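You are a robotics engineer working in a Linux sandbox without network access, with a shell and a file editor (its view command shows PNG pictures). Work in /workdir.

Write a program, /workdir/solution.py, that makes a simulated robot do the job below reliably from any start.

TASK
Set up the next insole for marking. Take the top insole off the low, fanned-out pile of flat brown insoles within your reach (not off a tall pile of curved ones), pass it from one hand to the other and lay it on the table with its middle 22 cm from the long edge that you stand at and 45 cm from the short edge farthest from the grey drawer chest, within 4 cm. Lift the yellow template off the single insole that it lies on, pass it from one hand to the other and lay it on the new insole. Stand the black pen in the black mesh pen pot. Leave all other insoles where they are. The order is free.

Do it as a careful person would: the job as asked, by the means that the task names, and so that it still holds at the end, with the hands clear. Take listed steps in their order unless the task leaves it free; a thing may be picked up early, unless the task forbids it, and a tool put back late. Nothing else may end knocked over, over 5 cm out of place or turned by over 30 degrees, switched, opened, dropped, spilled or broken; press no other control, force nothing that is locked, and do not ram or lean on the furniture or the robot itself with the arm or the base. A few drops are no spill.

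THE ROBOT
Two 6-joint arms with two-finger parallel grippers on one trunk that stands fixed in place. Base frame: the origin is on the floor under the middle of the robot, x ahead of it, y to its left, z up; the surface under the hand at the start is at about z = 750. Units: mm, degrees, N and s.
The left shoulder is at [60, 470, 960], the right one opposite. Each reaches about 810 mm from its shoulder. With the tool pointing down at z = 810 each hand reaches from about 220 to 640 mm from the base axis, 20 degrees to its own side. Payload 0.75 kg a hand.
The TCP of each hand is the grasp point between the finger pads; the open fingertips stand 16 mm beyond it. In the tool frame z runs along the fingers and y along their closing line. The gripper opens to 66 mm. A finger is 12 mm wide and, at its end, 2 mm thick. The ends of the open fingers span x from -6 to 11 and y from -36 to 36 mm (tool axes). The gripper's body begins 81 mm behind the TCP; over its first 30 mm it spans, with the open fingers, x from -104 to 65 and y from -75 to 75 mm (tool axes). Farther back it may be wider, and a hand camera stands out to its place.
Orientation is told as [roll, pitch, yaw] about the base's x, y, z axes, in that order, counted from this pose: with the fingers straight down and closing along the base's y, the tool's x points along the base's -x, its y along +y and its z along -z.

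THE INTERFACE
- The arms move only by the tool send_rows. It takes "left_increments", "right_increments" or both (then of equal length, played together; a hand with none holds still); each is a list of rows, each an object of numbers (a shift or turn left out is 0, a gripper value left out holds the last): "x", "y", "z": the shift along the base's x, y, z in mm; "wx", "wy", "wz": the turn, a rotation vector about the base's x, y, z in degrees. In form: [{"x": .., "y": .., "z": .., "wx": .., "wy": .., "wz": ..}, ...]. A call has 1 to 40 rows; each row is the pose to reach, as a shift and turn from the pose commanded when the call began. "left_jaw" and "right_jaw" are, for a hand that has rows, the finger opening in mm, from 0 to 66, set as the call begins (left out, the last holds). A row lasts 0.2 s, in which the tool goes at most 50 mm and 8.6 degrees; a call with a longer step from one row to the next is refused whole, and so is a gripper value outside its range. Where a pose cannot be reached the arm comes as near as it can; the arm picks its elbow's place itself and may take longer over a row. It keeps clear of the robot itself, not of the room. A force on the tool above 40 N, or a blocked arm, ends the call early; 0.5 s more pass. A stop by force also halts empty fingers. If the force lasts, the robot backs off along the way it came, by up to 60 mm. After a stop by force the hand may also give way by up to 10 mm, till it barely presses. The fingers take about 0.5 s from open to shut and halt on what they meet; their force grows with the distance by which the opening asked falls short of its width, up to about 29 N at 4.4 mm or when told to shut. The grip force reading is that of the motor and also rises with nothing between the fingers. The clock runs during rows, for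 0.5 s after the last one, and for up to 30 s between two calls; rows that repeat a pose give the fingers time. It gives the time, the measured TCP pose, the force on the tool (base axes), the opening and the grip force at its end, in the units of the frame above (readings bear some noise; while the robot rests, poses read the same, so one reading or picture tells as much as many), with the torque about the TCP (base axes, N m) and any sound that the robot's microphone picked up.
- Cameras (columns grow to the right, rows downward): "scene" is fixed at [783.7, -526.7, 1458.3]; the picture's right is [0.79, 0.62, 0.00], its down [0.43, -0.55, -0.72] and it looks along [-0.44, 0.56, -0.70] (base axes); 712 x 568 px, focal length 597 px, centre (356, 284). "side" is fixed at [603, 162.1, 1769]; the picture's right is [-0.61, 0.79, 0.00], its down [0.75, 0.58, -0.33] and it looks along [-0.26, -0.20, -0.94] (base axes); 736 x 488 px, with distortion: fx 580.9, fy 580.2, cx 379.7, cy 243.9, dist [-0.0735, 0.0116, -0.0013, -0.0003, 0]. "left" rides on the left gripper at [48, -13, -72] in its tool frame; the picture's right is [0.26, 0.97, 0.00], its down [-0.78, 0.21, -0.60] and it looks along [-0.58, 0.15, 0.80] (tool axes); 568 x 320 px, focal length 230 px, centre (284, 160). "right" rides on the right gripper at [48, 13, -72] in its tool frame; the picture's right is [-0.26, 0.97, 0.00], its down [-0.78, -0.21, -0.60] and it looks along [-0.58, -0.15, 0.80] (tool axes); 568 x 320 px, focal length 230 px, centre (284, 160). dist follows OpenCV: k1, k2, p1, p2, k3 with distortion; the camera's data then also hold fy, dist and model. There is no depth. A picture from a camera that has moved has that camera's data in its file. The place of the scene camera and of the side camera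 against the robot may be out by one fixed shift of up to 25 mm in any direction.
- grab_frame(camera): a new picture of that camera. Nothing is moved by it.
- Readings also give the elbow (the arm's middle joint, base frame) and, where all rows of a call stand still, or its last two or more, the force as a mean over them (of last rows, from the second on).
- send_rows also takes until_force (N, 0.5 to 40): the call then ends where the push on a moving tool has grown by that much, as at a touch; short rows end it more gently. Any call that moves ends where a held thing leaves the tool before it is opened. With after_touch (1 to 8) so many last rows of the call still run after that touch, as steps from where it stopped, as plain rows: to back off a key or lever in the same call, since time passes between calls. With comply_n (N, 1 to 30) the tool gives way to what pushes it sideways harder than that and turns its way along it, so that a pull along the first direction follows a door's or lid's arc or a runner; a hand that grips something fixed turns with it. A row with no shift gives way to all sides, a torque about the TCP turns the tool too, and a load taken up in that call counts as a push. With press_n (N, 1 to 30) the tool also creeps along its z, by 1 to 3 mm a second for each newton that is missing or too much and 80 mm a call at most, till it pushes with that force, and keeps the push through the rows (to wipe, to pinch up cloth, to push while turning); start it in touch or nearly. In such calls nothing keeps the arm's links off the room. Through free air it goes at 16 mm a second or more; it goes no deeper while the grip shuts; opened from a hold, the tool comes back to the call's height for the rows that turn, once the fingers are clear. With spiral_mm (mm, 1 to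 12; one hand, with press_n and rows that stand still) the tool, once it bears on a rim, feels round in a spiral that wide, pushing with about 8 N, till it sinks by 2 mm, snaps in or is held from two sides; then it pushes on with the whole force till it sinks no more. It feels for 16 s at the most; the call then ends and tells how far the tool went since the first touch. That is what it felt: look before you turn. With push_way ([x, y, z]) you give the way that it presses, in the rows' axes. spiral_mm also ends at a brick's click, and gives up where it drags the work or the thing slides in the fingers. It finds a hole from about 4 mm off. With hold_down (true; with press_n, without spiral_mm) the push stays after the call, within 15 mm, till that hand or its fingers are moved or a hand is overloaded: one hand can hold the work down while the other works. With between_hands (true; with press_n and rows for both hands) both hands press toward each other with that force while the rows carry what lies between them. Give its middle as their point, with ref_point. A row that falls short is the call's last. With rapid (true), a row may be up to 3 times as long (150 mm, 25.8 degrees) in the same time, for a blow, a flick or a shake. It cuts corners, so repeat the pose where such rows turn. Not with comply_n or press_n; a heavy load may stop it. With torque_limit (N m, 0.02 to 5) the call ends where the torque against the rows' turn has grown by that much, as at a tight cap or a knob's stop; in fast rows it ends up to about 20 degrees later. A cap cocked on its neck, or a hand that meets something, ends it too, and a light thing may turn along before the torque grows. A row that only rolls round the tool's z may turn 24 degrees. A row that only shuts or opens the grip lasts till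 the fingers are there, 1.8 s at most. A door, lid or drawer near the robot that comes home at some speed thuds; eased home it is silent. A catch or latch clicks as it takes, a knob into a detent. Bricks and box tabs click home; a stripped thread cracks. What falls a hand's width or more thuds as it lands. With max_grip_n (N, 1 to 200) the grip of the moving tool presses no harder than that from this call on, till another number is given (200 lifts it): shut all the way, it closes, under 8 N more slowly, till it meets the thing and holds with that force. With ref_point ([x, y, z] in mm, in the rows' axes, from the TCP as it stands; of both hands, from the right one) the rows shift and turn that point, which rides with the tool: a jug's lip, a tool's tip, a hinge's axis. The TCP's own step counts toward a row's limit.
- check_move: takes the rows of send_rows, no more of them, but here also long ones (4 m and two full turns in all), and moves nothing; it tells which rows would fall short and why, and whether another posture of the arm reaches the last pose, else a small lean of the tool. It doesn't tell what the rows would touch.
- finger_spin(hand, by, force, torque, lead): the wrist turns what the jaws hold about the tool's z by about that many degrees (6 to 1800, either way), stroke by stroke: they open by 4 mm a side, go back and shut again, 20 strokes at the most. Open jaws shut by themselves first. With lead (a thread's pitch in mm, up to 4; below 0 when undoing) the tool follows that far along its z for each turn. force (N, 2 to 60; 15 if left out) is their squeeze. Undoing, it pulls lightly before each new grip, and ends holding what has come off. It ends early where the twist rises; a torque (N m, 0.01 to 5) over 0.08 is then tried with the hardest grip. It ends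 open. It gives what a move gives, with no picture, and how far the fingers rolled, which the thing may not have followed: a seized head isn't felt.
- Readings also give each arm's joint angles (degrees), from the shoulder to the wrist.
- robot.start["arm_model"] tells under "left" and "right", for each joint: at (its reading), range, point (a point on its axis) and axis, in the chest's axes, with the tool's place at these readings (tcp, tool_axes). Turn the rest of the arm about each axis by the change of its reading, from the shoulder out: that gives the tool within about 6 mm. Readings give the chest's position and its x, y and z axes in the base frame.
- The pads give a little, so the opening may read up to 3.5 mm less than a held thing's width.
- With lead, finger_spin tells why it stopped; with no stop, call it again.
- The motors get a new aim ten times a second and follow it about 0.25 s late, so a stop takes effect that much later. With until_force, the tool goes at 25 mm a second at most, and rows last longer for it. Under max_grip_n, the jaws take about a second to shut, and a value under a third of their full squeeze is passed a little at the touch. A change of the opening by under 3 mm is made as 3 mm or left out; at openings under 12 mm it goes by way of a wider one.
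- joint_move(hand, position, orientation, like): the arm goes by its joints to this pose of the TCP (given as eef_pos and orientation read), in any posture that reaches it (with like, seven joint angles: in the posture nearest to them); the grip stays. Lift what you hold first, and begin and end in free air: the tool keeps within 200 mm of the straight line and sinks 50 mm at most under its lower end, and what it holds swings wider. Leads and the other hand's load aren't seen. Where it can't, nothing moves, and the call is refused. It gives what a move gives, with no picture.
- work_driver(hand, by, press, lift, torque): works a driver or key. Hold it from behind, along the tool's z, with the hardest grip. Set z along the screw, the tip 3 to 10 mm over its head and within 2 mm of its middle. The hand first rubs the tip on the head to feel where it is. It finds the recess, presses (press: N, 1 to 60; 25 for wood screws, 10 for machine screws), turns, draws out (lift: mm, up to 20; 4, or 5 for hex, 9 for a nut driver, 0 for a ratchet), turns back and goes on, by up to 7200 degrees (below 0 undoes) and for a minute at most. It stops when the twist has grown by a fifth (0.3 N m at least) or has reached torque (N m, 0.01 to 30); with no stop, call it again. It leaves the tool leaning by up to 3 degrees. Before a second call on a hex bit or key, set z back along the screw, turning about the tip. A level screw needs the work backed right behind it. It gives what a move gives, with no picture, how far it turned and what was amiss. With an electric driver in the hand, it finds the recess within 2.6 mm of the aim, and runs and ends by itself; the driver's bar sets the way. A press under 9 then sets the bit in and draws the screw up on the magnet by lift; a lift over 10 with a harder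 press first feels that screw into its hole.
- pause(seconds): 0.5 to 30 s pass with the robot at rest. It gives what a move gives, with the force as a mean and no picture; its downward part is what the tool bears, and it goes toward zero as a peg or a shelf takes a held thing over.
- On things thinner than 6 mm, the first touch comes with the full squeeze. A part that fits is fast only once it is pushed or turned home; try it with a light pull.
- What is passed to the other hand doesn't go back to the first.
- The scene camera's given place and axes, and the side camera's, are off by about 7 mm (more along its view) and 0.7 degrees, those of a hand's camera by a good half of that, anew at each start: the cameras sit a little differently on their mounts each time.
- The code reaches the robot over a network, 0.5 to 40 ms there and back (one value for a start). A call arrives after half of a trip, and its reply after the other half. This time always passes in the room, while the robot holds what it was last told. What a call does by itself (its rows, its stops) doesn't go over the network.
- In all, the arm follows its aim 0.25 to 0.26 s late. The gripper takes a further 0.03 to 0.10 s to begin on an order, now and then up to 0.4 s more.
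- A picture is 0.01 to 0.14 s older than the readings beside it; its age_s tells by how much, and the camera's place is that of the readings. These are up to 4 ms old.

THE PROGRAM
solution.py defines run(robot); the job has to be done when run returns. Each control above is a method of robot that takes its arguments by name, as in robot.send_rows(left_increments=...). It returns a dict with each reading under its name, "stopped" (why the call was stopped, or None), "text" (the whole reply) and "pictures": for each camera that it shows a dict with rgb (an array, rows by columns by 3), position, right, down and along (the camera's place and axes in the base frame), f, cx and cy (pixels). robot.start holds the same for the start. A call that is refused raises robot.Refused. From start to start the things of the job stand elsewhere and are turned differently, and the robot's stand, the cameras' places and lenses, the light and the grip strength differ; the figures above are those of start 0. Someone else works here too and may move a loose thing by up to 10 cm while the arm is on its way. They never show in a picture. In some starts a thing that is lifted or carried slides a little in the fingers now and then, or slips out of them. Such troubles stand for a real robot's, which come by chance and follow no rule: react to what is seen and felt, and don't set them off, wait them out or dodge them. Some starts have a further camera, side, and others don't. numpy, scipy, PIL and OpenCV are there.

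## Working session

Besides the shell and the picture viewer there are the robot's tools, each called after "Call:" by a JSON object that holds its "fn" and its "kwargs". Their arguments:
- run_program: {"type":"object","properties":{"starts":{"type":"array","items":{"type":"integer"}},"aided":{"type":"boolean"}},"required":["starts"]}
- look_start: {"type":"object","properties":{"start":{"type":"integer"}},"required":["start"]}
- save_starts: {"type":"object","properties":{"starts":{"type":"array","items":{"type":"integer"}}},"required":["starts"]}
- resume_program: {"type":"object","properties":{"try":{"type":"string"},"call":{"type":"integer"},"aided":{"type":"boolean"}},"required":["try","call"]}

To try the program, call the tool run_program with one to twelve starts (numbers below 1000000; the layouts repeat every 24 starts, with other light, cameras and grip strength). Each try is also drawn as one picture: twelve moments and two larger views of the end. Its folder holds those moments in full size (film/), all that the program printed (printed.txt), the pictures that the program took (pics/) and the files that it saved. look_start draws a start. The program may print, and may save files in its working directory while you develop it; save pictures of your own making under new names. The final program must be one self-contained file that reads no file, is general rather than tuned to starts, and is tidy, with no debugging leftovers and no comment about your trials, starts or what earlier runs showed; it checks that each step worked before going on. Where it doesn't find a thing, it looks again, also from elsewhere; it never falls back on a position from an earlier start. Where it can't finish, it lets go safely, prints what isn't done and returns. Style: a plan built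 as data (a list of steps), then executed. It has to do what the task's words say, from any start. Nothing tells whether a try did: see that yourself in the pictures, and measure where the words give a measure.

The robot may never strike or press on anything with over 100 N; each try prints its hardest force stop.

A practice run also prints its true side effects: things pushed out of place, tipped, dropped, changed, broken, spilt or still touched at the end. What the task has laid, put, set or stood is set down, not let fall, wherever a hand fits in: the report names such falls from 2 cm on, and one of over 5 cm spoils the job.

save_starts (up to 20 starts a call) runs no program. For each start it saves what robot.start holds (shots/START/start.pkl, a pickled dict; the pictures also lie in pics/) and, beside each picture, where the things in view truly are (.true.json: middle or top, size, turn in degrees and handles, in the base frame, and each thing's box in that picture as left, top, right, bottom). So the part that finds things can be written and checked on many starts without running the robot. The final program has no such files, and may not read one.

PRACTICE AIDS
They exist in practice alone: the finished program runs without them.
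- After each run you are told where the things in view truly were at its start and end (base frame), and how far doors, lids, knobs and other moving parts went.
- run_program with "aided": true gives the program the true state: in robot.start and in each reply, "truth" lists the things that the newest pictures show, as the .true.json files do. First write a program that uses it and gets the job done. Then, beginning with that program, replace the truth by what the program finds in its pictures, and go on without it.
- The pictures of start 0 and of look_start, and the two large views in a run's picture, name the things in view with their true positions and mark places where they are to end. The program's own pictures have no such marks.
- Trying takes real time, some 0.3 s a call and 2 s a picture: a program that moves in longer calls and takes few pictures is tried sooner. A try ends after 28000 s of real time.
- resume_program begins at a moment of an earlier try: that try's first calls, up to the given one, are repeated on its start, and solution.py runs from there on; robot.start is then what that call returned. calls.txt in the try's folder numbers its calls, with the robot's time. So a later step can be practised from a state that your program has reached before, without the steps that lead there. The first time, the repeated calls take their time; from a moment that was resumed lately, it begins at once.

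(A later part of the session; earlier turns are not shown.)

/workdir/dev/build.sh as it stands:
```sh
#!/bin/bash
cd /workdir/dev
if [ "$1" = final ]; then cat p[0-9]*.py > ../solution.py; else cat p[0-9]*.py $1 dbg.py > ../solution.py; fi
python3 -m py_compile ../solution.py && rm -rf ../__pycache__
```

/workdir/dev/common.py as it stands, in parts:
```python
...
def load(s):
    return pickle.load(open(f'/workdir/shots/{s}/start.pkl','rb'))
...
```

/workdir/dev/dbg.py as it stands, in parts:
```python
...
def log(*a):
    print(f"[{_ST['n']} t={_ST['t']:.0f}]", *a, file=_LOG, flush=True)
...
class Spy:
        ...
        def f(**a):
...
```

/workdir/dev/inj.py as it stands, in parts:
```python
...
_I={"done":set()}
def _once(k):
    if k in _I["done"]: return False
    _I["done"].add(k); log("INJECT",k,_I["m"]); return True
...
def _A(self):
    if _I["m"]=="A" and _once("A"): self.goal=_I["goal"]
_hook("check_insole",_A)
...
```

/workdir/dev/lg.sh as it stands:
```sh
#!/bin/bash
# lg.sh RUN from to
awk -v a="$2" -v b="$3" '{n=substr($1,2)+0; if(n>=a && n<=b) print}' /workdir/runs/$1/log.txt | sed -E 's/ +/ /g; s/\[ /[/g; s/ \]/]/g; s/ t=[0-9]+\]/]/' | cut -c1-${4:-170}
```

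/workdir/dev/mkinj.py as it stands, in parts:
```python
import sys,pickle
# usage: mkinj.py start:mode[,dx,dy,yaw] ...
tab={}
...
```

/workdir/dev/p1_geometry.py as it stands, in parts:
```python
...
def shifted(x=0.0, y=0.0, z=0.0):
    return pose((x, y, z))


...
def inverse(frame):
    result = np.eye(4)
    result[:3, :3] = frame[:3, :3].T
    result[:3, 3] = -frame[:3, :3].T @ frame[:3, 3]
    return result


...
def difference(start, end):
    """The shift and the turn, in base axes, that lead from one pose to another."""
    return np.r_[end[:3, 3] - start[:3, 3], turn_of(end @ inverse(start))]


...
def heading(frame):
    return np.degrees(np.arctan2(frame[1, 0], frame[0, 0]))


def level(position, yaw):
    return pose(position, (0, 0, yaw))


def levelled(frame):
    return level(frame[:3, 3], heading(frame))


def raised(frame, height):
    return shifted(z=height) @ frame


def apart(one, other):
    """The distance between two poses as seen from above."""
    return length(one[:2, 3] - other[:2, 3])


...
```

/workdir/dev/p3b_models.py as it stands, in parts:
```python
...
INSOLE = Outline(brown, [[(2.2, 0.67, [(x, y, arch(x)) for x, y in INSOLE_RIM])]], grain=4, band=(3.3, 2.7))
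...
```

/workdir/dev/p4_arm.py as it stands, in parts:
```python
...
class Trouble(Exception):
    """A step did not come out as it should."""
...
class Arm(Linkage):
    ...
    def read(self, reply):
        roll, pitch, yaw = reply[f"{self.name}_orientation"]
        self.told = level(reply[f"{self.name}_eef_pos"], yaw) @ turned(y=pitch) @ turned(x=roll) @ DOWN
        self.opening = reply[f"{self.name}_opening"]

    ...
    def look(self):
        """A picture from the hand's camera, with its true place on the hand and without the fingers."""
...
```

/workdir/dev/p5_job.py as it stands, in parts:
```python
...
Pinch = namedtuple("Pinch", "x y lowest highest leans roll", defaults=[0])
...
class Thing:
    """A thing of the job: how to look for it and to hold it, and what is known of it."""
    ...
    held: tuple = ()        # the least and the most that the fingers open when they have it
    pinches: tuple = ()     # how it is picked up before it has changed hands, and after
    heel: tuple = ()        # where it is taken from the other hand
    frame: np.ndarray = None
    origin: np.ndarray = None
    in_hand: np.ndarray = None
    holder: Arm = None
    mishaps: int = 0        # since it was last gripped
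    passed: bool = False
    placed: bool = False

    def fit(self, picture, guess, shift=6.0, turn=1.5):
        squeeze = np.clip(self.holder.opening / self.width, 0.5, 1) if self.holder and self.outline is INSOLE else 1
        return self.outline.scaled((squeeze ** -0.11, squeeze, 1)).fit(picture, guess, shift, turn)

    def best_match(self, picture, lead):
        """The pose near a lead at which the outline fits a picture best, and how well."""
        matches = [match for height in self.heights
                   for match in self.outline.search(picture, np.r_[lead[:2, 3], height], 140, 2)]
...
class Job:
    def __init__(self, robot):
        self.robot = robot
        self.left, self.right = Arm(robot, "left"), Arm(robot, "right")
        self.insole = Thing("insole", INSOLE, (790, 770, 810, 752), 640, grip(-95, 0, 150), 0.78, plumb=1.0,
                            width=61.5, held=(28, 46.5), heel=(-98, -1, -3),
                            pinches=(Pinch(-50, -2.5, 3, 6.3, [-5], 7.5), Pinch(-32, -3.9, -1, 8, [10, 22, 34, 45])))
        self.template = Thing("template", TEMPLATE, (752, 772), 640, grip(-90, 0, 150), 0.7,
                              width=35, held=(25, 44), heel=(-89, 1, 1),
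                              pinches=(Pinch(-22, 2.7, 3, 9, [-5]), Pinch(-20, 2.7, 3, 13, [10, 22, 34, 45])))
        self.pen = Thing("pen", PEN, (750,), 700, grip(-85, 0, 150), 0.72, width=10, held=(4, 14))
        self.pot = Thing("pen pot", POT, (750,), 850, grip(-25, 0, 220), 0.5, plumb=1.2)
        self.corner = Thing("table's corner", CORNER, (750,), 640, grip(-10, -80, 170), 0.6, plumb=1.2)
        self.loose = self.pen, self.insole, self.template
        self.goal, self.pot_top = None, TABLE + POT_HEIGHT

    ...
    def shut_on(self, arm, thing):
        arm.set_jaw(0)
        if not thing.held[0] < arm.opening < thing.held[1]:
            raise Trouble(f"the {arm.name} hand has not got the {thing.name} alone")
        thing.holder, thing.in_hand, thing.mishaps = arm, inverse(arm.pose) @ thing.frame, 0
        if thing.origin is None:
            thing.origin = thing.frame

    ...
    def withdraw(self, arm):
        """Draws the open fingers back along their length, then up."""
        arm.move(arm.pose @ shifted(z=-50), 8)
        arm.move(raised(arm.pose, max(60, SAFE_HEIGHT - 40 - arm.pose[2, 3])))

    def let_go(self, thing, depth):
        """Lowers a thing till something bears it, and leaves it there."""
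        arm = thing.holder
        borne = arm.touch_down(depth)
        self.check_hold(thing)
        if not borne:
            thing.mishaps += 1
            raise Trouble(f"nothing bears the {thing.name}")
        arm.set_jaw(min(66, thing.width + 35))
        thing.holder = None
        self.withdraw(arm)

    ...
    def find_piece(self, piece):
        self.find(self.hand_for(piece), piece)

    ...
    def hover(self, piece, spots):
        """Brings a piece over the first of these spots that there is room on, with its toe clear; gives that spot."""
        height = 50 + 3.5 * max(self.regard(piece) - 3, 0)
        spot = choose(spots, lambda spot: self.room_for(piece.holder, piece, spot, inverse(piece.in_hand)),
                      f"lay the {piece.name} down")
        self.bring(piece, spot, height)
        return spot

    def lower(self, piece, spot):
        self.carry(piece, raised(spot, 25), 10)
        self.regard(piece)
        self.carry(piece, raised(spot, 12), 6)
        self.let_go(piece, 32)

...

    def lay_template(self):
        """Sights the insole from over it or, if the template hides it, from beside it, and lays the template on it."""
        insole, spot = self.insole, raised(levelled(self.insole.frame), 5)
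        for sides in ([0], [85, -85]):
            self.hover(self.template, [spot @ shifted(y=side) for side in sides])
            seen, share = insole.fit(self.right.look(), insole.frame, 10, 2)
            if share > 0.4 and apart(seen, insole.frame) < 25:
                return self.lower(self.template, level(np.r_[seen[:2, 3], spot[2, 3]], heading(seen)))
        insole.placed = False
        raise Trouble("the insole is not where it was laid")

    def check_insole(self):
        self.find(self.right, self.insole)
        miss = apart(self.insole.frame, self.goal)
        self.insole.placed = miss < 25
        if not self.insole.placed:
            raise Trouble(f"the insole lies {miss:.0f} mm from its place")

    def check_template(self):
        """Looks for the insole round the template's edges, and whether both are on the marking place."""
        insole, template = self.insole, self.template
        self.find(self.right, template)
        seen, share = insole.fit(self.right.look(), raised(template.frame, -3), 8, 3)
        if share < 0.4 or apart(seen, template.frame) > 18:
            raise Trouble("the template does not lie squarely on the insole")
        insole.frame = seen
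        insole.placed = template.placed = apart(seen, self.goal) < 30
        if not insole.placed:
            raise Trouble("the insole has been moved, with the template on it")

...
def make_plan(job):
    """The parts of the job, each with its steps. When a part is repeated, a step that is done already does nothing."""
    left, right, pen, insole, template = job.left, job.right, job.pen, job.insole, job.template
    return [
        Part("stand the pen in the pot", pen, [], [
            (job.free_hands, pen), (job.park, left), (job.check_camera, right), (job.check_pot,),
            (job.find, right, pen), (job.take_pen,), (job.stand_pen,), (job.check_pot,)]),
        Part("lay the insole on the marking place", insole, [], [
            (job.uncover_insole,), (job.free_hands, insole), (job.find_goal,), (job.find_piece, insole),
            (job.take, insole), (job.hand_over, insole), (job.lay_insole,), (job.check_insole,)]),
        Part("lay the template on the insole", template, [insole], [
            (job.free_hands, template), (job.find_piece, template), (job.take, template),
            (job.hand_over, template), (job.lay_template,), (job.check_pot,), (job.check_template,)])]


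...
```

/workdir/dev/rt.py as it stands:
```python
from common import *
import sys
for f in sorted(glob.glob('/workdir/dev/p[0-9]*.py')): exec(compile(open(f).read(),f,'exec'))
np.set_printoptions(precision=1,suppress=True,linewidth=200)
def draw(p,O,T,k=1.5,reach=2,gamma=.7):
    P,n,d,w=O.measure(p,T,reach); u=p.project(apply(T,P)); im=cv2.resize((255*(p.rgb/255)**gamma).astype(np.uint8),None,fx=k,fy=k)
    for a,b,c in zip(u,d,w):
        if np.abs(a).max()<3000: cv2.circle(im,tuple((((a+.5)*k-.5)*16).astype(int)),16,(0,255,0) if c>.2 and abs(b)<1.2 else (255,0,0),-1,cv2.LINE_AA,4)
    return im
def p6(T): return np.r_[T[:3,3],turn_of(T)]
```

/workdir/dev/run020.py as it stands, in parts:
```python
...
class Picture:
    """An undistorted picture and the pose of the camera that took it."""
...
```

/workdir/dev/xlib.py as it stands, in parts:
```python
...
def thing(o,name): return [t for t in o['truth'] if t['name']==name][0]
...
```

Call:
{"fn": "run_program", "kwargs": {"starts": [0,1,2,3,4,5,6,7,9], "aided": true}}

```text
start 0: the program ran to its end; ended at 317 s after 214 calls; force stops 0; side effects: none; picture: runs/025_start0/film.png
truly, at the start (base frame, mm): right insole middle [410.0, 261.0, 796.0], turned 0.0 degrees; table marking spot top [500.0, -20.0, 750.0], turned -90.0 degrees; left marking template middle [315.0, 125.0, 759.0], turned -5.0 degrees; pen middle [324.0, -92.0, 755.0], turned -63.0 degrees; pen pot middle [584.0, -209.0, 799.0], turned -66.0 degrees; left insole middle [351.0, 147.0, 755.0], turned -3.0 degrees; left insole middle [410.0, 264.0, 790.0], turned 0.0 degrees; left insole middle [410.0, 269.0, 784.0], turned 0.0 degrees; left insole middle [410.0, 276.0, 778.0], turned 0.0 degrees; left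 insole middle [410.0, 283.0, 773.0], turned 0.0 degrees; left insole middle [410.0, 290.0, 767.0], turned 0.0 degrees; left insole middle [410.0, 297.0, 761.0], turned 0.0 degrees; left insole middle [410.0, 304.0, 756.0], turned 0.0 degrees; wedge insole middle [687.0, 12.0, 812.0], turned -102.0 degrees; wedge insole middle [700.0, 9.0, 835.0], turned -103.0 degrees; wedge insole middle [694.0, 14.0, 820.0], turned -101.0 degrees
truly, at the end (base frame, mm): right insole middle [480.0, -50.0, 756.0], turned 10.0 degrees; table marking spot top [500.0, -20.0, 750.0], turned -90.0 degrees; left marking template middle [484.0, -47.0, 761.0], turned 9.0 degrees; pen middle [591.0, -212.0, 815.0], turned -10.0 degrees; pen pot middle [584.0, -209.0, 799.0], turned -66.0 degrees; left insole middle [351.0, 140.0, 755.0], turned -1.0 degrees; left insole middle [410.0, 267.0, 790.0], turned -1.0 degrees; left insole middle [410.0, 270.0, 784.0], turned 0.0 degrees; left insole middle [410.0, 277.0, 779.0], turned 0.0 degrees; left insole middle [410.0, 283.0, 773.0], turned 0.0 degrees; left insole middle [410.0, 290.0, 767.0], turned 0.0 degrees; left insole middle [410.0, 297.0, 761.0], turned 0.0 degrees; left insole middle [410.0, 304.0, 756.0], turned 0.0 degrees; wedge insole middle [687.0, 12.0, 812.0], turned -102.0 degrees; wedge insole middle [676.0, 18.0, 790.0], turned -100.0 degrees; wedge insole middle [683.0, 19.0, 797.0], turned -101.0 degrees
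MODE ('A', 0.0, 70.0, 15.0)
Trying to lay the insole on the marking place: the insole lies 72 mm from its place
All done.
calls 214 pics 66 t 316.5

start 1: the program ran to its end; ended at 584 s after 396 calls; force stops 0; side effects: none; picture: runs/025_start1/film.png
truly, at the start (base frame, mm): right insole middle [460.0, 211.0, 796.0], turned 0.0 degrees; table marking spot top [550.0, -70.0, 750.0], turned -90.0 degrees; left marking template middle [365.0, 75.0, 759.0], turned -5.0 degrees; pen middle [374.0, -142.0, 755.0], turned -63.0 degrees; pen pot middle [554.0, -266.0, 799.0], turned -175.0 degrees; left insole middle [401.0, 97.0, 755.0], turned -3.0 degrees; left insole middle [460.0, 214.0, 790.0], turned 0.0 degrees; left insole middle [460.0, 219.0, 784.0], turned 0.0 degrees; left insole middle [460.0, 226.0, 778.0], turned 0.0 degrees; left insole middle [460.0, 233.0, 773.0], turned 0.0 degrees; left insole middle [460.0, 240.0, 767.0], turned 0.0 degrees; left insole middle [460.0, 247.0, 761.0], turned 0.0 degrees; left insole middle [460.0, 254.0, 756.0], turned 0.0 degrees
truly, at the end (base frame, mm): right insole middle [530.0, -103.0, 756.0], turned 5.0 degrees; table marking spot top [550.0, -70.0, 750.0], turned -90.0 degrees; left marking template middle [453.0, -351.0, 755.0], turned -25.0 degrees; pen middle [561.0, -268.0, 816.0], turned -13.0 degrees; pen pot middle [554.0, -266.0, 799.0], turned -175.0 degrees; left insole middle [460.0, 216.0, 790.0], turned 0.0 degrees; left insole middle [460.0, 220.0, 784.0], turned 0.0 degrees; left insole middle [460.0, 227.0, 779.0], turned 0.0 degrees; left insole middle [460.0, 233.0, 773.0], turned 0.0 degrees; left insole middle [460.0, 240.0, 767.0], turned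 0.0 degrees; left insole middle [460.0, 247.0, 761.0], turned 0.0 degrees; left insole middle [460.0, 254.0, 756.0], turned 0.0 degrees; left insole middle [401.0, 90.0, 755.0], turned -1.0 degrees
MODE ('B', -40.0, 70.0, -10.0)
Trying to lay the template on the insole: the insole is not where it was laid
Trying to lay the insole on the marking place: a finger stands on the insole
Trying to lay the template on the insole: there is no way to lay the template down
Trying to lay the template on the insole: there is no way to lay the template down
Trying to lay the template on the insole: there is no way to lay the template down
Trying to lay the template on the insole: there is no way to lay the template down
Trying to lay the template on the insole: there is no way to lay the template down
Not done: lay the template on the insole
calls 396 pics 107 t 584.5

start 2: the program ran to its end; ended at 648 s after 444 calls; force stops 0; side effects: none; picture: runs/025_start2/film.png
truly, at the start (base frame, mm): right insole middle [410.0, 261.0, 796.0], turned 0.0 degrees; table marking spot top [500.0, -20.0, 750.0], turned -90.0 degrees; left marking template middle [315.0, 125.0, 759.0], turned -5.0 degrees; pen middle [324.0, -92.0, 755.0], turned -63.0 degrees; pen pot middle [554.0, -214.0, 799.0], turned -69.0 degrees; left insole middle [351.0, 147.0, 755.0], turned -3.0 degrees; left insole middle [410.0, 264.0, 790.0], turned 0.0 degrees; left insole middle [410.0, 269.0, 784.0], turned 0.0 degrees; left insole middle [410.0, 276.0, 778.0], turned 0.0 degrees; left insole middle [410.0, 283.0, 773.0], turned 0.0 degrees; left insole middle [410.0, 290.0, 767.0], turned 0.0 degrees; left insole middle [410.0, 297.0, 761.0], turned 0.0 degrees;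 left insole middle [410.0, 304.0, 756.0], turned 0.0 degrees
truly, at the end (base frame, mm): right insole middle [473.0, -44.0, 756.0], turned 0.0 degrees; table marking spot top [500.0, -20.0, 750.0], turned -90.0 degrees; left marking template middle [405.0, -288.0, 755.0], turned -3.0 degrees; pen middle [562.0, -218.0, 816.0], turned -2.0 degrees; pen pot middle [554.0, -214.0, 799.0], turned -69.0 degrees; left insole middle [410.0, 267.0, 790.0], turned -1.0 degrees; left insole middle [410.0, 270.0, 784.0], turned 0.0 degrees; left insole middle [410.0, 277.0, 779.0], turned 0.0 degrees; left insole middle [410.0, 284.0, 773.0], turned 0.0 degrees; left insole middle [410.0, 290.0, 767.0], turned 0.0 degrees; left insole middle [410.0, 297.0, 761.0], turned 0.0 degrees; left insole middle [410.0, 304.0, 756.0], turned 0.0 degrees; left insole middle [351.0, 141.0, 755.0], turned -2.0 degrees
truly, parts that move: tally counter count key slides from 0 (shut) to 4 (open) mm: -0 at the start, -0 to -0 on the way, -0 at the end
MODE ('C', -30.0, 60.0, 10.0)
Trying to lay the template on the insole: the insole is not where it was laid
Trying to lay the template on the insole: the insole has been moved, with the template on it
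Trying to lay the template on the insole: there is no way to lay the template down
Trying to lay the template on the insole: there is no way to lay the template down
Trying to lay the template on the insole: the right hand cannot reach that far
Trying to lay the template on the insole: the right hand cannot reach that far
Not done: lay the template on the insole
calls 444 pics 120 t 648.2

start 3: the program ran to its end; ended at 449 s after 299 calls; force stops 0; side effects: none; picture: runs/025_start3/film.png
truly, at the start (base frame, mm): right insole middle [410.0, 261.0, 796.0], turned 0.0 degrees; table marking spot top [500.0, -20.0, 750.0], turned -90.0 degrees; left marking template middle [315.0, 125.0, 759.0], turned -5.0 degrees; pen middle [324.0, -92.0, 755.0], turned -63.0 degrees; pen pot middle [486.0, -268.0, 799.0], turned 95.0 degrees; left insole middle [351.0, 147.0, 755.0], turned -3.0 degrees; left insole middle [410.0, 264.0, 790.0], turned 0.0 degrees; left insole middle [410.0, 269.0, 784.0], turned 0.0 degrees; left insole middle [410.0, 276.0, 778.0], turned 0.0 degrees; left insole middle [410.0, 283.0, 773.0], turned 0.0 degrees; left insole middle [410.0, 290.0, 767.0], turned 0.0 degrees; left insole middle [410.0, 297.0, 761.0], turned 0.0 degrees; left insole middle [410.0, 304.0, 756.0], turned 0.0 degrees
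truly, at the end (base frame, mm): right insole middle [463.0, -100.0, 756.0], turned 22.0 degrees; table marking spot top [500.0, -20.0, 750.0], turned -90.0 degrees; left marking template middle [626.0, -340.0, 755.0], turned 26.0 degrees; pen middle [493.0, -274.0, 816.0], turned -14.0 degrees; pen pot middle [486.0, -268.0, 799.0], turned 95.0 degrees; left insole middle [410.0, 267.0, 790.0], turned -1.0 degrees; left insole middle [410.0, 270.0, 784.0], turned 0.0 degrees; left insole middle [410.0, 276.0, 779.0], turned 0.0 degrees; left insole middle [410.0, 283.0, 773.0], turned 0.0 degrees; left insole middle [410.0, 290.0, 767.0], turned 0.0 degrees; left insole middle [410.0, 297.0, 761.0], turned 0.0 degrees; left insole middle [410.0, 304.0, 756.0], turned 0.0 degrees; left insole middle [351.0, 140.0, 755.0], turned -1.0 degrees
MODE ('B', -20.0, -80.0, 20.0)
Trying to lay the template on the insole: the insole is not where it was laid
Trying to lay the insole on the marking place: a finger stands on the insole
Trying to lay the insole on the marking place: a finger stands on the insole
Trying to lay the insole on the marking place: a finger stands on the insole
Trying to lay the insole on the marking place: a finger stands on the insole
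Trying to lay the insole on the marking place: a finger stands on the insole
Not done: lay the insole on the marking place; lay the template on the insole
calls 299 pics 85 t 448.7

start 4: the program ran to its end; ended at 359 s after 216 calls; force stops 0; side effects: insole held was dropped, not set down; template was dragged, not carried; picture: runs/025_start4/film.png
truly, at the start (base frame, mm): right insole middle [510.0, 311.0, 796.0], turned 0.0 degrees; table marking spot top [600.0, 30.0, 750.0], turned -90.0 degrees; left marking template middle [415.0, 175.0, 759.0], turned -5.0 degrees; pen middle [424.0, -42.0, 755.0], turned -63.0 degrees; pen pot middle [622.0, -220.0, 799.0], turned 66.0 degrees
truly, at the end (base frame, mm): right insole middle [403.0, 171.0, 760.0], turned 12.0 degrees; table marking spot top [600.0, 30.0, 750.0], turned -90.0 degrees; left marking template middle [414.0, 241.0, 759.0], turned 1.0 degrees; pen middle [629.0, -222.0, 816.0], turned -9.0 degrees; pen pot middle [622.0, -220.0, 799.0], turned 66.0 degrees; left insole middle [510.0, 318.0, 790.0], turned 0.0 degrees; left insole middle [510.0, 320.0, 784.0], turned 0.0 degrees; left insole middle [510.0, 327.0, 779.0], turned 0.0 degrees; left insole middle [510.0, 333.0, 773.0], turned 0.0 degrees; left insole middle [510.0, 340.0, 767.0], turned 0.0 degrees; left insole middle [510.0, 347.0, 761.0], turned 0.0 degrees; left insole middle [510.0, 354.0, 756.0], turned 0.0 degrees; left insole middle [451.0, 243.0, 755.0], turned -4.0 degrees
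MODE ('E', 0.0, 0.0, 0.0)
Trying to lay the insole on the marking place: injected slip
Trying to lay the insole on the marking place: the right hand has not got the insole alone
Trying to lay the insole on the marking place: the right hand has not got the insole alone
Trying to lay the insole on the marking place: the right hand has not got the insole alone
Trying to lay the insole on the marking place: the insole is not where it was
Trying to lay the insole on the marking place: the insole is not where it was
Not done: lay the insole on the marking place; lay the template on the insole
calls 216 pics 59 t 358.7

start 5: the program ran to its end; ended at 294 s after 202 calls; force stops 0; side effects: none; picture: runs/025_start5/film.png
truly, at the start (base frame, mm): right insole middle [460.0, 211.0, 796.0], turned 0.0 degrees; table marking spot top [550.0, -70.0, 750.0], turned -90.0 degrees; left marking template middle [365.0, 75.0, 759.0], turned -5.0 degrees; pen middle [374.0, -142.0, 755.0], turned -63.0 degrees; pen pot middle [523.0, -317.0, 799.0], turned 134.0 degrees; left insole middle [401.0, 97.0, 755.0], turned -3.0 degrees; left insole middle [460.0, 214.0, 790.0], turned 0.0 degrees; left insole middle [460.0, 219.0, 784.0], turned 0.0 degrees; left insole middle [460.0, 226.0, 778.0], turned 0.0 degrees; left insole middle [460.0, 233.0, 773.0], turned 0.0 degrees; left insole middle [460.0, 240.0, 767.0], turned 0.0 degrees; left insole middle [460.0, 247.0, 761.0], turned 0.0 degrees; left insole middle [460.0, 254.0, 756.0], turned 0.0 degrees
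truly, at the end (base frame, mm): right insole middle [511.0, -83.0, 756.0], turned 4.0 degrees; table marking spot top [550.0, -70.0, 750.0], turned -90.0 degrees; left marking template middle [508.0, -85.0, 760.0], turned 7.0 degrees; pen middle [545.0, -324.0, 825.0], turned -24.0 degrees; pen pot middle [523.0, -317.0, 799.0], turned 134.0 degrees; left insole middle [404.0, 87.0, 755.0], turned -2.0 degrees; left insole middle [460.0, 216.0, 790.0], turned -1.0 degrees; left insole middle [460.0, 219.0, 784.0], turned 0.0 degrees; left insole middle [460.0, 226.0, 779.0], turned 0.0 degrees; left insole middle [460.0, 233.0, 773.0], turned 0.0 degrees; left insole middle [460.0, 240.0, 767.0], turned 0.0 degrees; left insole middle [460.0, 247.0, 761.0], turned 0.0 degrees; wedge insole middle [726.0, -32.0, 790.0], turned -100.0 degrees; wedge insole middle [737.0, -38.0, 812.0], turned -102.0 degrees; left insole middle [460.0, 254.0, 756.0], turned 0.0 degrees; wedge insole middle [733.0, -31.0, 797.0], turned -101.0 degrees
MODE ('F', 0.0, 0.0, 0.0)
Trying to lay the template on the insole: injected slip
All done.
calls 202 pics 64 t 293.6

start 6: the program ran to its end; ended at 493 s after 328 calls; force stops 0; side effects: none; picture: runs/025_start6/film.png
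truly, at the start (base frame, mm): right insole middle [460.0, 261.0, 796.0], turned 0.0 degrees; table marking spot top [550.0, -20.0, 750.0], turned -90.0 degrees; left marking template middle [365.0, 125.0, 759.0], turned -5.0 degrees; pen middle [374.0, -92.0, 755.0], turned -63.0 degrees; pen pot middle [566.0, -165.0, 799.0], turned -8.0 degrees; left insole middle [401.0, 147.0, 755.0], turned -3.0 degrees; left insole middle [460.0, 264.0, 790.0], turned 0.0 degrees; left insole middle [460.0, 269.0, 784.0], turned 0.0 degrees; left insole middle [460.0, 276.0, 778.0], turned 0.0 degrees; left insole middle [460.0, 283.0, 773.0], turned 0.0 degrees; left insole middle [460.0, 290.0, 767.0], turned 0.0 degrees; left insole middle [460.0, 297.0, 761.0], turned 0.0 degrees; left insole middle [460.0, 304.0, 756.0], turned 0.0 degrees
truly, at the end (base frame, mm): right insole middle [447.0, -39.0, 756.0], turned 7.0 degrees; table marking spot top [550.0, -20.0, 750.0], turned -90.0 degrees; left marking template middle [449.0, -292.0, 755.0], turned -24.0 degrees; pen middle [574.0, -168.0, 815.0], turned -5.0 degrees; pen pot middle [566.0, -165.0, 799.0], turned -8.0 degrees; left insole middle [460.0, 267.0, 790.0], turned -1.0 degrees; left insole middle [460.0, 270.0, 784.0], turned 0.0 degrees; left insole middle [460.0, 276.0, 779.0], turned 0.0 degrees; left insole middle [460.0, 283.0, 773.0], turned 0.0 degrees; left insole middle [460.0, 290.0, 767.0], turned 0.0 degrees; left insole middle [460.0, 297.0, 761.0], turned 0.0 degrees; left insole middle [460.0, 304.0, 756.0], turned 0.0 degrees; left insole middle [402.0, 139.0, 755.0], turned -3.0 degrees
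MODE ('B', -70.0, 0.0, 0.0)
Trying to lay the template on the insole: the template does not lie squarely on the insole
Trying to lay the template on the insole: there is no way to lay the template down
Trying to lay the template on the insole: there is no way to lay the template down
Trying to lay the template on the insole: there is no way to lay the template down
Trying to lay the template on the insole: there is no way to lay the template down
Trying to lay the template on the insole: there is no way to lay the template down
Not done: lay the template on the insole
calls 328 pics 91 t 493.2

start 7: the program ran to its end; ended at 356 s after 202 calls; force stops 0; side effects: none; picture: runs/025_start7/film.png
truly, at the start (base frame, mm): right insole middle [510.0, 261.0, 796.0], turned 0.0 degrees; table marking spot top [600.0, -20.0, 750.0], turned -90.0 degrees; left marking template middle [415.0, 125.0, 759.0], turned -5.0 degrees; pen middle [424.0, -92.0, 755.0], turned -63.0 degrees; pen pot middle [637.0, -217.0, 799.0], turned -39.0 degrees; left insole middle [451.0, 147.0, 755.0], turned -3.0 degrees; left insole middle [510.0, 264.0, 790.0], turned 0.0 degrees; left insole middle [510.0, 269.0, 784.0], turned 0.0 degrees; left insole middle [510.0, 276.0, 778.0], turned 0.0 degrees; left insole middle [510.0, 283.0, 773.0], turned 0.0 degrees; left insole middle [510.0, 290.0, 767.0], turned 0.0 degrees; left insole middle [510.0, 297.0, 761.0], turned 0.0 degrees; left insole middle [510.0, 304.0, 756.0], turned 0.0 degrees
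truly, at the end (base frame, mm): right insole middle [582.0, 37.0, 756.0], turned 9.0 degrees; table marking spot top [600.0, -20.0, 750.0], turned -90.0 degrees; left marking template middle [505.0, -295.0, 755.0], turned -24.0 degrees; pen middle [644.0, -214.0, 816.0], turned 7.0 degrees; pen pot middle [637.0, -217.0, 799.0], turned -39.0 degrees; left insole middle [511.0, 270.0, 790.0], turned -3.0 degrees; left insole middle [510.0, 270.0, 784.0], turned 0.0 degrees; left insole middle [510.0, 277.0, 779.0], turned 0.0 degrees; left insole middle [510.0, 284.0, 773.0], turned 0.0 degrees; left insole middle [510.0, 290.0, 767.0], turned 0.0 degrees; left insole middle [510.0, 297.0, 761.0], turned 0.0 degrees; left insole middle [510.0, 304.0, 756.0], turned 0.0 degrees; left insole middle [452.0, 140.0, 755.0], turned -1.0 degrees
MODE ('B', 10.0, 80.0, -15.0)
Trying to lay the template on the insole: the insole is not where it was laid
Trying to lay the insole on the marking place: there is no way to take the insole
Trying to lay the insole on the marking place: there is no way to take the insole
Trying to lay the insole on the marking place: there is no way to take the insole
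Trying to lay the insole on the marking place: there is no way to take the insole
Trying to lay the insole on the marking place: there is no way to take the insole
Not done: lay the insole on the marking place; lay the template on the insole
calls 202 pics 55 t 355.8

start 9: the program ran to its end; ended at 422 s after 296 calls; force stops 0; side effects: none; picture: runs/025_start9/film.png
truly, at the start (base frame, mm): right insole middle [410.0, 161.0, 796.0], turned 0.0 degrees; table marking spot top [500.0, -120.0, 750.0], turned -90.0 degrees; left marking template middle [315.0, 25.0, 759.0], turned -5.0 degrees; pen middle [324.0, -192.0, 755.0], turned -63.0 degrees; pen pot middle [574.0, -342.0, 799.0], turned -176.0 degrees; left insole middle [351.0, 47.0, 755.0], turned -3.0 degrees; left insole middle [410.0, 164.0, 790.0], turned 0.0 degrees; left insole middle [410.0, 169.0, 784.0], turned 0.0 degrees; left insole middle [410.0, 176.0, 778.0], turned 0.0 degrees; left insole middle [410.0, 183.0, 773.0], turned 0.0 degrees; left insole middle [410.0, 190.0, 767.0], turned 0.0 degrees; left insole middle [410.0, 197.0, 761.0], turned 0.0 degrees; left insole middle [410.0, 204.0, 756.0], turned 0.0 degrees
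truly, at the end (base frame, mm): right insole middle [461.0, -155.0, 756.0], turned 7.0 degrees; table marking spot top [500.0, -120.0, 750.0], turned -90.0 degrees; left marking template middle [461.0, -161.0, 759.0], turned 5.0 degrees; pen middle [581.0, -345.0, 815.0], turned -27.0 degrees; pen pot middle [574.0, -342.0, 799.0], turned -176.0 degrees; left insole middle [350.0, 40.0, 755.0], turned -2.0 degrees; wedge insole middle [676.0, -82.0, 790.0], turned -100.0 degrees; wedge insole middle [687.0, -88.0, 812.0], turned -102.0 degrees; wedge insole middle [683.0, -81.0, 797.0], turned -101.0 degrees; wedge insole middle [700.0, -91.0, 835.0], turned -103.0 degrees; left insole middle [410.0, 168.0, 790.0], turned -2.0 degrees; wedge insole middle [694.0, -86.0, 820.0], turned -101.0 degrees; wedge insole middle [672.0, -71.0, 774.0], turned -98.0 degrees; left insole middle [410.0, 190.0, 767.0], turned 0.0 degrees; left insole middle [410.0, 197.0, 761.0], turned 0.0 degrees; left insole middle [410.0, 183.0, 773.0], turned 0.0 degrees
MODE ('C', -20.0, -70.0, -20.0)
Trying to lay the template on the insole: the insole has been moved, with the template on it
All done.
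calls 296 pics 88 t 421.3
```

```bash
cd /workdir/dev && t() { grep "TROUBLE $2" ../runs/$1/log.txt | head -1 | sed -E 's/\[([0-9]+).*/\1/'; }; n=$(t 025_start3 "a finger"); ./lg.sh 025_start3 $((n-17)) $n 150 | grep -v "fit ins" ; echo; n=$(t 025_start1 "a finger"); ./lg.sh 025_start1 $((n-8)) $n 150 | grep -v "fit ins"; echo;  n=$(t 025_start1 "there is no"); ./lg.sh 025_start1 $((n-22)) $n 150 | grep -v "fit tpl\| rel" | cut -c1-110; echo; n=$(t 025_start4 "the right hand has"); ./lg.sh 025_start4 $((n-8)) $n 150
```

```text
[175] r move 373 -> [386.1 -43.8 916. 0. -0. 6.2] err [-1.3 -1.5 -13.1 -1.4 0.6 0.2] F [-16.5, -21.2, -3.8] op 65.9
[176] truth ins(457,-112,756 y25 t0) tem(626,-340,755 y26 t1) pen(493,-274,816 y-14 t55) pot(486,-268,799 y95 t0)
[177] r move 103 -> [381.9 -146.7 921. 0. -0. 25.5] err [0.5 0.4 -0.2 -0.2 0.7 -0.5] F [14.4, 15.7, -0.4] op 65.9
[178] trim [0. 0. 0. -0.4 -0.7 0.] left [-1. 0.7 0. -0.3 -0.5 0.] skew [-0.5 -1.2 2. 1.3 -3.5 -0.6]
[178] found insole [460.5 -112.7 753.6 0.4 0.4 26.3] cal 1.00
[178] == take insole
[179] r move 110 -> [435.7 -130. 825.3 2.7 -9.4 26.2] err [-2.5 -1.8 -2.4 0.3 0.3 0.1] F [2.2, 3.3, 5.8] op 65.9
[180] rel [-33.6 -4.4 52.8 0.4 -9.8 -0.1]
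[181] r move 26 -> [434.3 -130.3 796.9 2.7 -9.4 26.4] err [-0.3 -0.5 0.3 -0.3 -0.2 0.3] F [2.8, 2.8, 6.3] op 65.9
[182] rel [-32.2 -4.7 27.1 0. -9.9 0.3]
[183] r move 10 -> [433.9 -131. 786.8 2.4 -9.5 26.8] err [-0.8 0.5 0.5 0.1 0.1 -0.] F [2.9, 3.6, 6.5] op 65.9
[184] rel [-32.5 -4.4 17.5 0.2 -9.8 0.3]
[185] r move 7 -> [433.6 -130.6 780.8 2.6 -9.5 26.8] err [-0.8 -0.2 0.1 -0. 0.1 0.1] F [3.3, 2.6, 5.4] op 65.9
[186] rel [-33.1 -4.4 11. 0.5 -9.7 0.2]
[187] r move 3 -> [432.7 -130.8 777.7 2.6 -9.4 26.8] err [-0.4 0.1 1.7 0.1 -0. -0.1] F [3.6, 1.9, 6.3] op 65.9
[191] touch_down 3.7 True [432.7 -128.6 777.2 3. -9.9 26.9]
[192] truth ins(457,-110,756 y25 t2) tem(626,-340,755 y26 t1) pen(493,-274,816 y-14 t55) pot(486,-268,799 y95 t0)
[192] rel [-32.3 -3.8 8. 1.6 -9.8 0.9]
[192] TROUBLE a finger stands on the insole
[192] == recover

[180] r move 10 -> [441. -37. 781.4 0.1 -9.3 -4.] err [-0.7 0.5 -0.4 0.1 0.3 0.1] F [-3.1, -3.8, 4.7] op 66.0
[181] rel [-32.7 -4.8 16.3 0.3 -9.6 -0.3]
[182] r move 5 -> [440.6 -36.4 775.7 0.2 -9.1 -3.9] err [-0.1 0.4 1.3 0.2 -0. 0.] F [3.0, 3.2, 5.7] op 66.0
[183] rel [-32.5 -4.4 12.4 0.6 -9.6 -0.3]
[184] r move 3 -> [440.6 -36.3 773.9 0.4 -9.2 -3.9] err [-0.7 -0. -0.5 -0.1 0.2 -0.] F [-0.6, 0.8, 5.2] op 66.0
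[187] touch_down 4.7 True [441.2 -33.6 772.2 1. -9.3 -3.9]
[188] truth ins(477,-30,756 y-4 t1) tem(458,-356,755 y-24 t1) pen(561,-268,816 y-13 t55) pot(554,-266,799 y-175 t0)
[188] rel [-32.5 -3.9 8.1 2.4 -9.3 0.2]
[188] TROUBLE a finger stands on the insole
[188] == recover

[238] found template [456.4 -359.6 750.7 -0.3 -1.1 -24.9] cal 1.00
[238] == take template
[239] r move 132 -> [439.6 -348.7 821.8 -2.5 -11. -24.8] err [-3.4 0.1 1. 0.1 0.1 0.] F [1.1, 0.8, 6.9] op 51.
[241] r move 33 -> [441. -347.3 790.2 -2.7 -10.9 -24.3] err [0.3 -1.9 -0.7 -0. 0.1 -0.2] F [-10.7, -2.9, 6.6] 
[243] r move 9 -> [441.6 -349.1 780.6 -2.8 -10.9 -24.4] err [-1.2 -0. 0.5 0.2 -0. -0.] F [2.1, 1.4, 6.6] op 51
[245] r move 3 -> [439.8 -346.4 781.1 -2.6 -11. -24.4] err [-0.9 0.3 -0.9 0. 0.2 -0.1] F [-1.4, -1.3, 3.0] op 
[247] r move 6 -> [439.2 -346.1 773.9 -2.6 -10.8 -24.4] err [-1.5 -0.2 0.2 -0.2 0.4 -0.1] F [-0.8, -0.2, 6.5] 
[249] r move 3 -> [438. -346.3 770.9 -2.8 -10.6 -24.5] err [-0.2 -0.1 0.3 -0. 0.1 -0.1] F [0.0, -0.9, 7.6] op 
[252] touch_down 7.2 False [438.1 -346.4 766.7 -3. -10.7 -24.4]
[254] r jaw 0 -> 34.4 32.9 moved [1. 0.1 1. 0.2 -0. 0.1]
[255] r move 55 -> [439.1 -346. 822.5 -2.8 -10.7 -24.3] err [1.4 0.7 0.5 0. -0.1 -0.2] F [0.6, 0.8, -10.9] op 
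[255] == hand_over template
[255] == lay_template
[256] truth ins(530,-103,756 y5 t0) tem(461,-355,811 y-24 t2) pen(561,-268,816 y-13 t55) pot(554,-266,799 y-17
[256] tip -0.1
[257] r move 167 -> [440.7 -345.2 989.9 -2.8 -10.9 -24.5] err [2.7 1.8 -1.2 0.1 0.2 0.] F [2.4, 0.7, -9.4] op 
[258] r move 246 -> [504.4 -105.5 995.3 -0.7 -10.2 5.1] err [0.7 -0.4 -7.8 -0.3 0.2 -0.2] F [-23.9, -21.3, -9.
[259] truth ins(530,-103,756 y5 t0) tem(530,-105,976 y5 t1) pen(561,-268,816 y-13 t55) pot(554,-266,799 y-175 
[259] fit ins pic 259 [526.6 -109.2 751.7 -0.2 0.5 4.7] d [0.1 -2.7 0. -0. -0.1 -0.2] q=0.13
[260] tip 1.6
[260] TROUBLE there is no way to lay the template down
[260] == recover

[114] fit ins pic 114 [426.5 84.5 752.1 6.3 -1.9 18.4] d [-0.4 0. -0.3 -0.1 -0.1 -0.1] q=0.88
[114] rel [-33.2 -3.2 15.2 -0.5 -44.3 0.1]
[115] r move 3 -> [388. 65.3 776.3 12.6 -45.9 15.1] err [0.1 0.4 2.3 0.3 -0.1 0.] F [-2.2, -4.9, 5.4] op 66.0
[120] touch_down 8.2 True [388.5 66.5 771.4 13. -46.3 14.9]
[121] truth ins(427,87,762 y19 t8) tem(415,175,759 y-4 t5) pen(629,-222,816 y-9 t55) pot(622,-220,799 y66 t0)
[121] fit ins pic 121 [424.1 80.9 752.1 5.9 -2.9 19.2] d [-2.4 -3.5 0. -0.2 -1.1 0.8] q=0.37
[121] rel [-28.9 -0. 6.4 -0. -43.9 -1.1]
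[122] r jaw 0 -> 0.0 23.3 moved [1.5 1.6 10.1 0.9 -0.1 -0.1]
[122] TROUBLE the right hand has not got the insole alone
[122] == recover
```

```bash
cd /workdir/dev && n=$(grep "INJECT B" ../runs/025_start6/log.txt | sed -E 's/\[([0-9]+).*/\1/'); ./lg.sh 025_start6 $n $((n+5)) 150; n=$(grep "TROUBLE the insole is not where" ../runs/025_start2/log.txt | head -1| sed -E 's/\[([0-9]+).*/\1/'); ./lg.sh 025_start2 $((n-6)) $n 150; grep -h "fit ins" ../runs/023*/log.txt | tail -0; python3 - <<'E'
import glob,re
for r in sorted(glob.glob('/workdir/runs/02[345]_*')):
    L=open(r+'/log.txt').read().split('\n')
    i=[k for k,l in enumerate(L) if '== lay_template' in l]
    if i:
        print(r[-11:],[l.split('q=')[1] for l in L[i[0]:i[0]+22] if 'fit ins' in l][:2],end=' | ')
E
```

```text
[141] l move 313 -> [320.8 400.1 1000. -0. -0. -15.] err [1.2 1.6 13.2 -1.4 0.1 -0.] F [11.8, -4.5, 2.6] op 66.0
[141] == lay_template
[141] INJECT B B
[142] truth ins(446,-39,756 y7 t0) tem(421,59,822 y18 t0) pen(574,-168,815 y-5 t55) pot(566,-165,799 y-8 t0)
[142] fit tpl pic 142 [419.1 55.7 813. 0.6 1.5 18.2] d [-0.9 0.5 -0.9 -0.5 0.9 0.4] q=0.67
[142] fit tpl pic 142 [418.8 55.8 813. 0.6 1.5 18.] d [0.2 0.7 10.5 1.5 -5.7 0.1] q=0.67
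[142] fit tpl pic 142 [414. 51.5 782.3 -0.8 17.3 18.9] d [-1.8 -3. -9. -0.1 2.9 0.9] q=0.49
[142] fit tpl pic 142 [413.8 56.3 778.5 -0.4 19.8 15.6] d [2.7 2.9 -0.7 1.8 -2.3 -2.6] q=0.45
[142] fit tpl pic 142 [418.8 56.6 823.5 1.3 -3.8 18.1] d [-1.3 1.7 -1.9 -1.1 2.6 0.5] q=0.18
[142] tip 1.1
[143] r move 0 -> [327.4 26.6 829.4 8.2 -44.1 15.9] err [-0.3 -0.1 0.2 -0. -0. -0.1] F [-0.6, -5.8, 3.6] op 38.9
[144] r move 132 -> [430.1 -54.9 819. 2.7 -46. 4.3] err [-2.6 -0.5 0.8 -0.1 0.3 0.1] F [-7.8, -12.8, 5.9] op 38.9
[145] truth ins(446,-39,756 y7 t0) tem(526,-46,813 y6 t1) pen(574,-168,815 y-5 t55) pot(566,-165,799 y-8 t0)
[145] fit ins pic 145 [520.6 -45.9 739.2 0.2 0.5 5.7] d [-5.4 0.5 -10.8 0.2 0.5 0.2] q=0.21
[146] fit tpl pic 146 [522.9 -46.6 804.5 -0.2 0.7 6.1] d [-0.7 0.1 -0.4 -0.2 0.4 0.6] q=0.68
[146] fit tpl pic 146 [521.7 -46.4 804.7 -0.2 0.8 6.1] d [-0.7 0.3 11.1 0.5 -6.5 0.4] q=0.69
[146] fit tpl pic 146 [516.3 -48.8 775.3 -0.2 16.1 6.2] d [-3.4 -2.1 -7.3 0.3 1.8 0.5] q=0.42
[146] fit tpl pic 146 [517. -45.7 771.5 0.7 18.9 5.7] d [2. 1.3 1. 1.7 -3.3 -0.3] q=0.46
[146] fit tpl pic 146 [522.8 -46.3 814.2 0.1 -4.2 5.7] d [-0.8 0.6 -2.1 -0.3 2.5 0.2] q=0.20
[146] tip 0.5
[145] r move 0 -> [327.1 55.2 828.6 8.2 -44.7 18.3] err [0.7 -0.2 -0.2 -0. 0. -0.1] F [-2.1, -5.4, 3.3] op 38.8
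[146] r move 69 -> [341.7 -12.2 821.5 7.8 -45.5 16.6] err [-2.6 1.5 4.4 0.2 -0. 0.] F [5.0, 17.9, -8.6] op 38.8
[147] truth ins(469,-46,756 y28 t0) tem(435,14,816 y17 t1) pen(562,-218,816 y-2 t55) pot(554,-214,799 y-69 t0)
[147] fit ins pic 147 [428.9 14.2 743.8 1. 2. 18.1] d [-3. -1.7 -9.5 -0.3 0.9 0.] q=0.11
[148] fit tpl pic 148 [429. 17.3 812.2 0.3 0.2 18.1] d [0. 0.1 -0.4 0.2 0.3 -0.] q=0.71
[148] fit tpl pic 148 [427. 17.7 812.7 0.2 0.3 17.9] d [-0.9 0.6 11.1 2.1 -6.3 -0.3] q=0.72
[148] fit tpl pic 148 [422.8 16. 779.4 -0.6 17.4 21.1] d [-2.7 -0.4 -11.3 1.1 3.8 2.6] q=0.33
[148] fit tpl pic 148 [421.3 14.5 775.9 -0.5 21. 17.4] d [0.1 -0.8 -2.9 2.6 -0.4 -1.3] q=0.39
[148] fit tpl pic 148 [428.3 20.1 823.2 1.5 -5.3 19.] d [-0.5 3.1 -0.6 -0.1 1.7 1.] q=0.18
[148] tip 0.4
[149] r move 0 -> [338.8 -10.9 825.7 8. -45.6 16.5] err [0.3 -0.1 0.4 0. 0. 0.] F [4.1, 15.2, -8.1] op 38.8
[150] r move 82 -> [317.2 67.8 820.9 7.9 -45.9 16.8] err [0.2 -1.7 -3.9 -0.3 0.2 0.2] F [-3.3, -19.6, 4.7] op 38.8
[151] truth ins(469,-46,756 y28 t0) tem(414,92,807 y17 t1) pen(562,-218,816 y-2 t55) pot(554,-214,799 y-69 t0)
[151] fit ins pic 151 [431.3 14.8 754.8 0.9 1.7 18.5] d [-0.6 -1.1 1.5 -0.4 0.7 0.4] q=0.14
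[151] TROUBLE the insole is not where it was laid
[151] == recover
023_start12 ['0.52'] | 023_start17 ['0.57'] | 023_start18 ['0.64'] | 023_start20 ['0.78'] | 023_start26 ['0.71'] | 023_start28 ['0.64'] | /024_start1 ['0.16'] | /024_start2 ['0.59'] | /024_start3 ['0.60'] | /024_start5 ['0.12'] | /024_start6 ['0.63'] | /024_start7 ['0.53'] | /024_start8 ['0.73'] | /024_start9 ['0.69'] | /025_start0 ['0.66'] | /025_start1 ['0.14'] | /025_start2 ['0.11', '0.14'] | /025_start3 ['0.11'] | /025_start5 ['0.12', '0.55'] | /025_start6 ['0.21'] | /025_start7 ['0.00'] | /025_start9 ['0.75'] | 
```

```bash
cd /workdir/dev && python3 - <<'E'
s=open('p5_job.py').read()
s=s.replace("Pinch(-32, -3.9, -1, 8, [10, 22, 34, 45])","Pinch(-50, -2.5, 1, 7, [28, 36, 45, 15], 7.5)")
s=s.replace("Pinch(-20, 2.7, 3, 13, [10, 22, 34, 45])","Pinch(-22, 2.7, 3, 13, [32, 45, 20, 10])")
a=s.index('    def lay_template('); b=s.index('    def check_insole(')
s=s[:a]+'''    def lay_template(self):
        """Sights the insole from over it or, if the template hides it, from beside it, and lays the template on it."""
        insole, spot = self.insole, raised(levelled(self.insole.frame), 5)
        for sides in ([0], [85, -85]):
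            self.hover(self.template, [spot @ shifted(y=side) for side in sides])
            seen, share = insole.best_match(self.right.look(), insole.frame)
            if share > 0.42:
                insole.frame = seen
                break
        insole.placed = share > 0.42 and apart(seen, self.goal) < 30
        if not insole.placed:
            raise Trouble("the insole is not where it was laid")
        self.lower(self.template, level(np.r_[seen[:2, 3], spot[2, 3]], heading(seen)))

'''+s[b:]
open('p5_job.py','w').write(s)
E
cat > q4.py <<'E'
from rt import *
import re,time
class H: pass
for r in sorted(glob.glob('/workdir/runs/02[0345]_*')):
    F,M,PICS=pickle.load(open(r+'/fits.pkl','rb')); L=open(r+'/log.txt').read().split('\n'); on=False; out=''
    for l in L:
        if '== ' in l and 'regard' not in l: on='lay_template' in l
        if on and 'fit ins' in l:
            n=int(l.split('pic ')[1].split()[0]); f=[f for f in F if f[1]==n and f[0]=='ins'][0]
            p=Picture(f[2]); p.pose=f[3]; p.usable=f[4]
            t=Thing("insole", INSOLE, (790, 770, 810, 752), 640, None, 0.78,width=61.5)
            T,q=t.best_match(p,f[5]); out+=f' [{f[7]:.2f}>{q:.2f} d{difference(f[6],T)[[0,1,2,5]].round()}]'
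    print(r[-11:],out)
E
python3 q4.py
```

```text
020_start12 
020_start14 
020_start15 
020_start17 
020_start18 
020_start20 
020_start21 
020_start23 
020_start24 
020_start25 
020_start26 
020_start27 
023_start12  [0.52>0.53 d[0. 0. 1. 0.]]
023_start17  [0.57>0.57 d[1. 0. 1. 0.]]
023_start18  [0.64>0.69 d[ 1. -1. -2. -0.]]
023_start20  [0.78>0.80 d[ 0. -0. -0. -0.]]
023_start26  [0.71>0.74 d[-2. -0.  1.  0.]]
023_start28  [0.64>0.67 d[ 3. -0. -4. -0.]]
/024_start0 
/024_start1  [0.16>0.89 d[-32.  69.  17.  -8.]]
/024_start2  [0.59>0.63 d[-4. -0.  4.  1.]]
/024_start3  [0.60>0.61 d[ 1.  0. -1.  0.]]
/024_start4 
/024_start5  [0.12>0.27 d[ 92. -73.  35. -17.]]
/024_start6  [0.63>0.68 d[ 1. -0. -1. -0.]]
/024_start7  [0.53>0.53 d[-0. -0. -0. -0.]]
/024_start8  [0.73>0.74 d[-0. -0.  0.  0.]]
/024_start9  [0.69>0.69 d[-1.  0.  1.  0.]]
/025_start0  [0.66>0.67 d[ 1. -0. -1.  0.]]
/025_start1  [0.14>0.89 d[-42.  74.  15.  -8.]] [0.03>0.68 d[-51.  75.  -2. -10.]] [0.13>0.26 d[ 47.  59.  17. 177.]] [0.14>0.14 d[ 0.  0. -0. -0.]] [0.11>0.12 d[ 3.  1.  0. -1.]] [0.16>0.17 d[117.  74.  22.  13.]] [0.09>0.17 d[-60.  -7.   4.  78.]]
/025_start2  [0.11>0.62 d[ 35. 116.   8. 150.]] [0.14>0.95 d[ 40. -65.  -2.   9.]] [0.05>0.17 d[   3.   41.   -0. -118.]] [0.56>0.60 d[ 9. 11. -9.  2.]] [0.12>0.15 d[ -5.  13.  -1. 180.]] [0.15>0.24 d[120.  59.  41.   9.]]
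/025_start3  [0.11>0.68 d[-14. -76. -12.  20.]] [0.05>0.95 d[ -4. -80.  -0.  34.]]
/025_start4 
/025_start5  [0.12>0.19 d[ -45.  101.   -7. -122.]] [0.55>0.56 d[ 1. -3. -3.  2.]]
/025_start6  [0.21>0.77 d[-76.   6.  11.   1.]] [0.45>0.87 d[-54.   7.  10.   1.]] [0.05>0.17 d[100.  75.  27.  10.]] [0.03>0.16 d[102.  71.  30.  15.]] [0.00>0.02 d[-33. -94.  22.  79.]] [0.06>0.14 d[104.  73.  29.  11.]] [0.00>0.10 d[-5.  3. 27. 78.]]
/025_start7  [0.00>0.92 d[ 2. 81.  4.  2.]] [0.00>0.44 d[-127.   63.    4. -180.]]
/025_start9  [0.75>0.75 d[ 0. -0. -0. -0.]] [0.10>0.22 d[-37. 119.  -3.  81.]] [0.46>0.54 d[ 6. -4. -3. -1.]]
```

```bash
cd /workdir/dev && python3 - <<'E'
s=open('p5_job.py').read()
a=s.index('    def lay_template('); b=s.index('    def check_template(')
s=s[:a]+'''    def lay_template(self):
        """Sights the insole from over it or, if the template hides it, from beside it, and lays the template on it."""
        insole, spot = self.insole, raised(levelled(self.insole.frame), 5)
        for sides in ([0], [85, -85]):
            self.hover(self.template, [spot @ shifted(y=side) for side in sides])
            seen, share = insole.best_match(self.right.look(), insole.frame)
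            if share > 0.42 and apart(seen, self.goal) < 30:
                return self.lower(self.template, level(np.r_[seen[:2, 3], spot[2, 3]], heading(seen)))
            if share > insole.enough:
                insole.frame = seen
                break
        insole.placed = False
        raise Trouble("the insole is not where it was laid")

    def check_insole(self):
        insole = self.insole
        self.find_piece(insole)
        insole.placed = insole.set_down and apart(insole.frame, self.goal) < 25

'''+s[b:]
s=s.replace('''    passed: bool = False
''','''    passed: bool = False
    set_down: bool = False
''')
s=s.replace('''        thing.holder, thing.in_hand, thing.mishaps = arm, inverse(arm.pose) @ thing.frame, 0
''','''        thing.holder, thing.in_hand = arm, inverse(arm.pose) @ thing.frame
        thing.mishaps, thing.set_down = 0, False
''')
s=s.replace('''        thing.holder = None
        self.withdraw(arm)''','''        thing.holder, thing.set_down = None, True
        self.withdraw(arm)''')
s=s.replace("(job.find_goal,), (job.find_piece, insole),","(job.find_goal,), (job.check_insole,),")
open('p5_job.py','w').write(s)
s=open('mkinj.py').read()
s=s.replace('''if _I["m"]=="A" and _once("A")''','''if _I["m"]=="A" and "goal" in _I and _once("A")''')
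open('mkinj.py','w').write(s)
E
python3 mkinj.py 1:B,-40,70,-10 2:C,-30,60,10 3:B,-20,-80,20 4:E,0,0,0 6:B,-70,0,0 7:B,-30,50,15 10:A,-20,-60,-20 11:F,0,0,0 12:E,0,0,0 && ./build.sh inj.py
```

```text
(no output)
```

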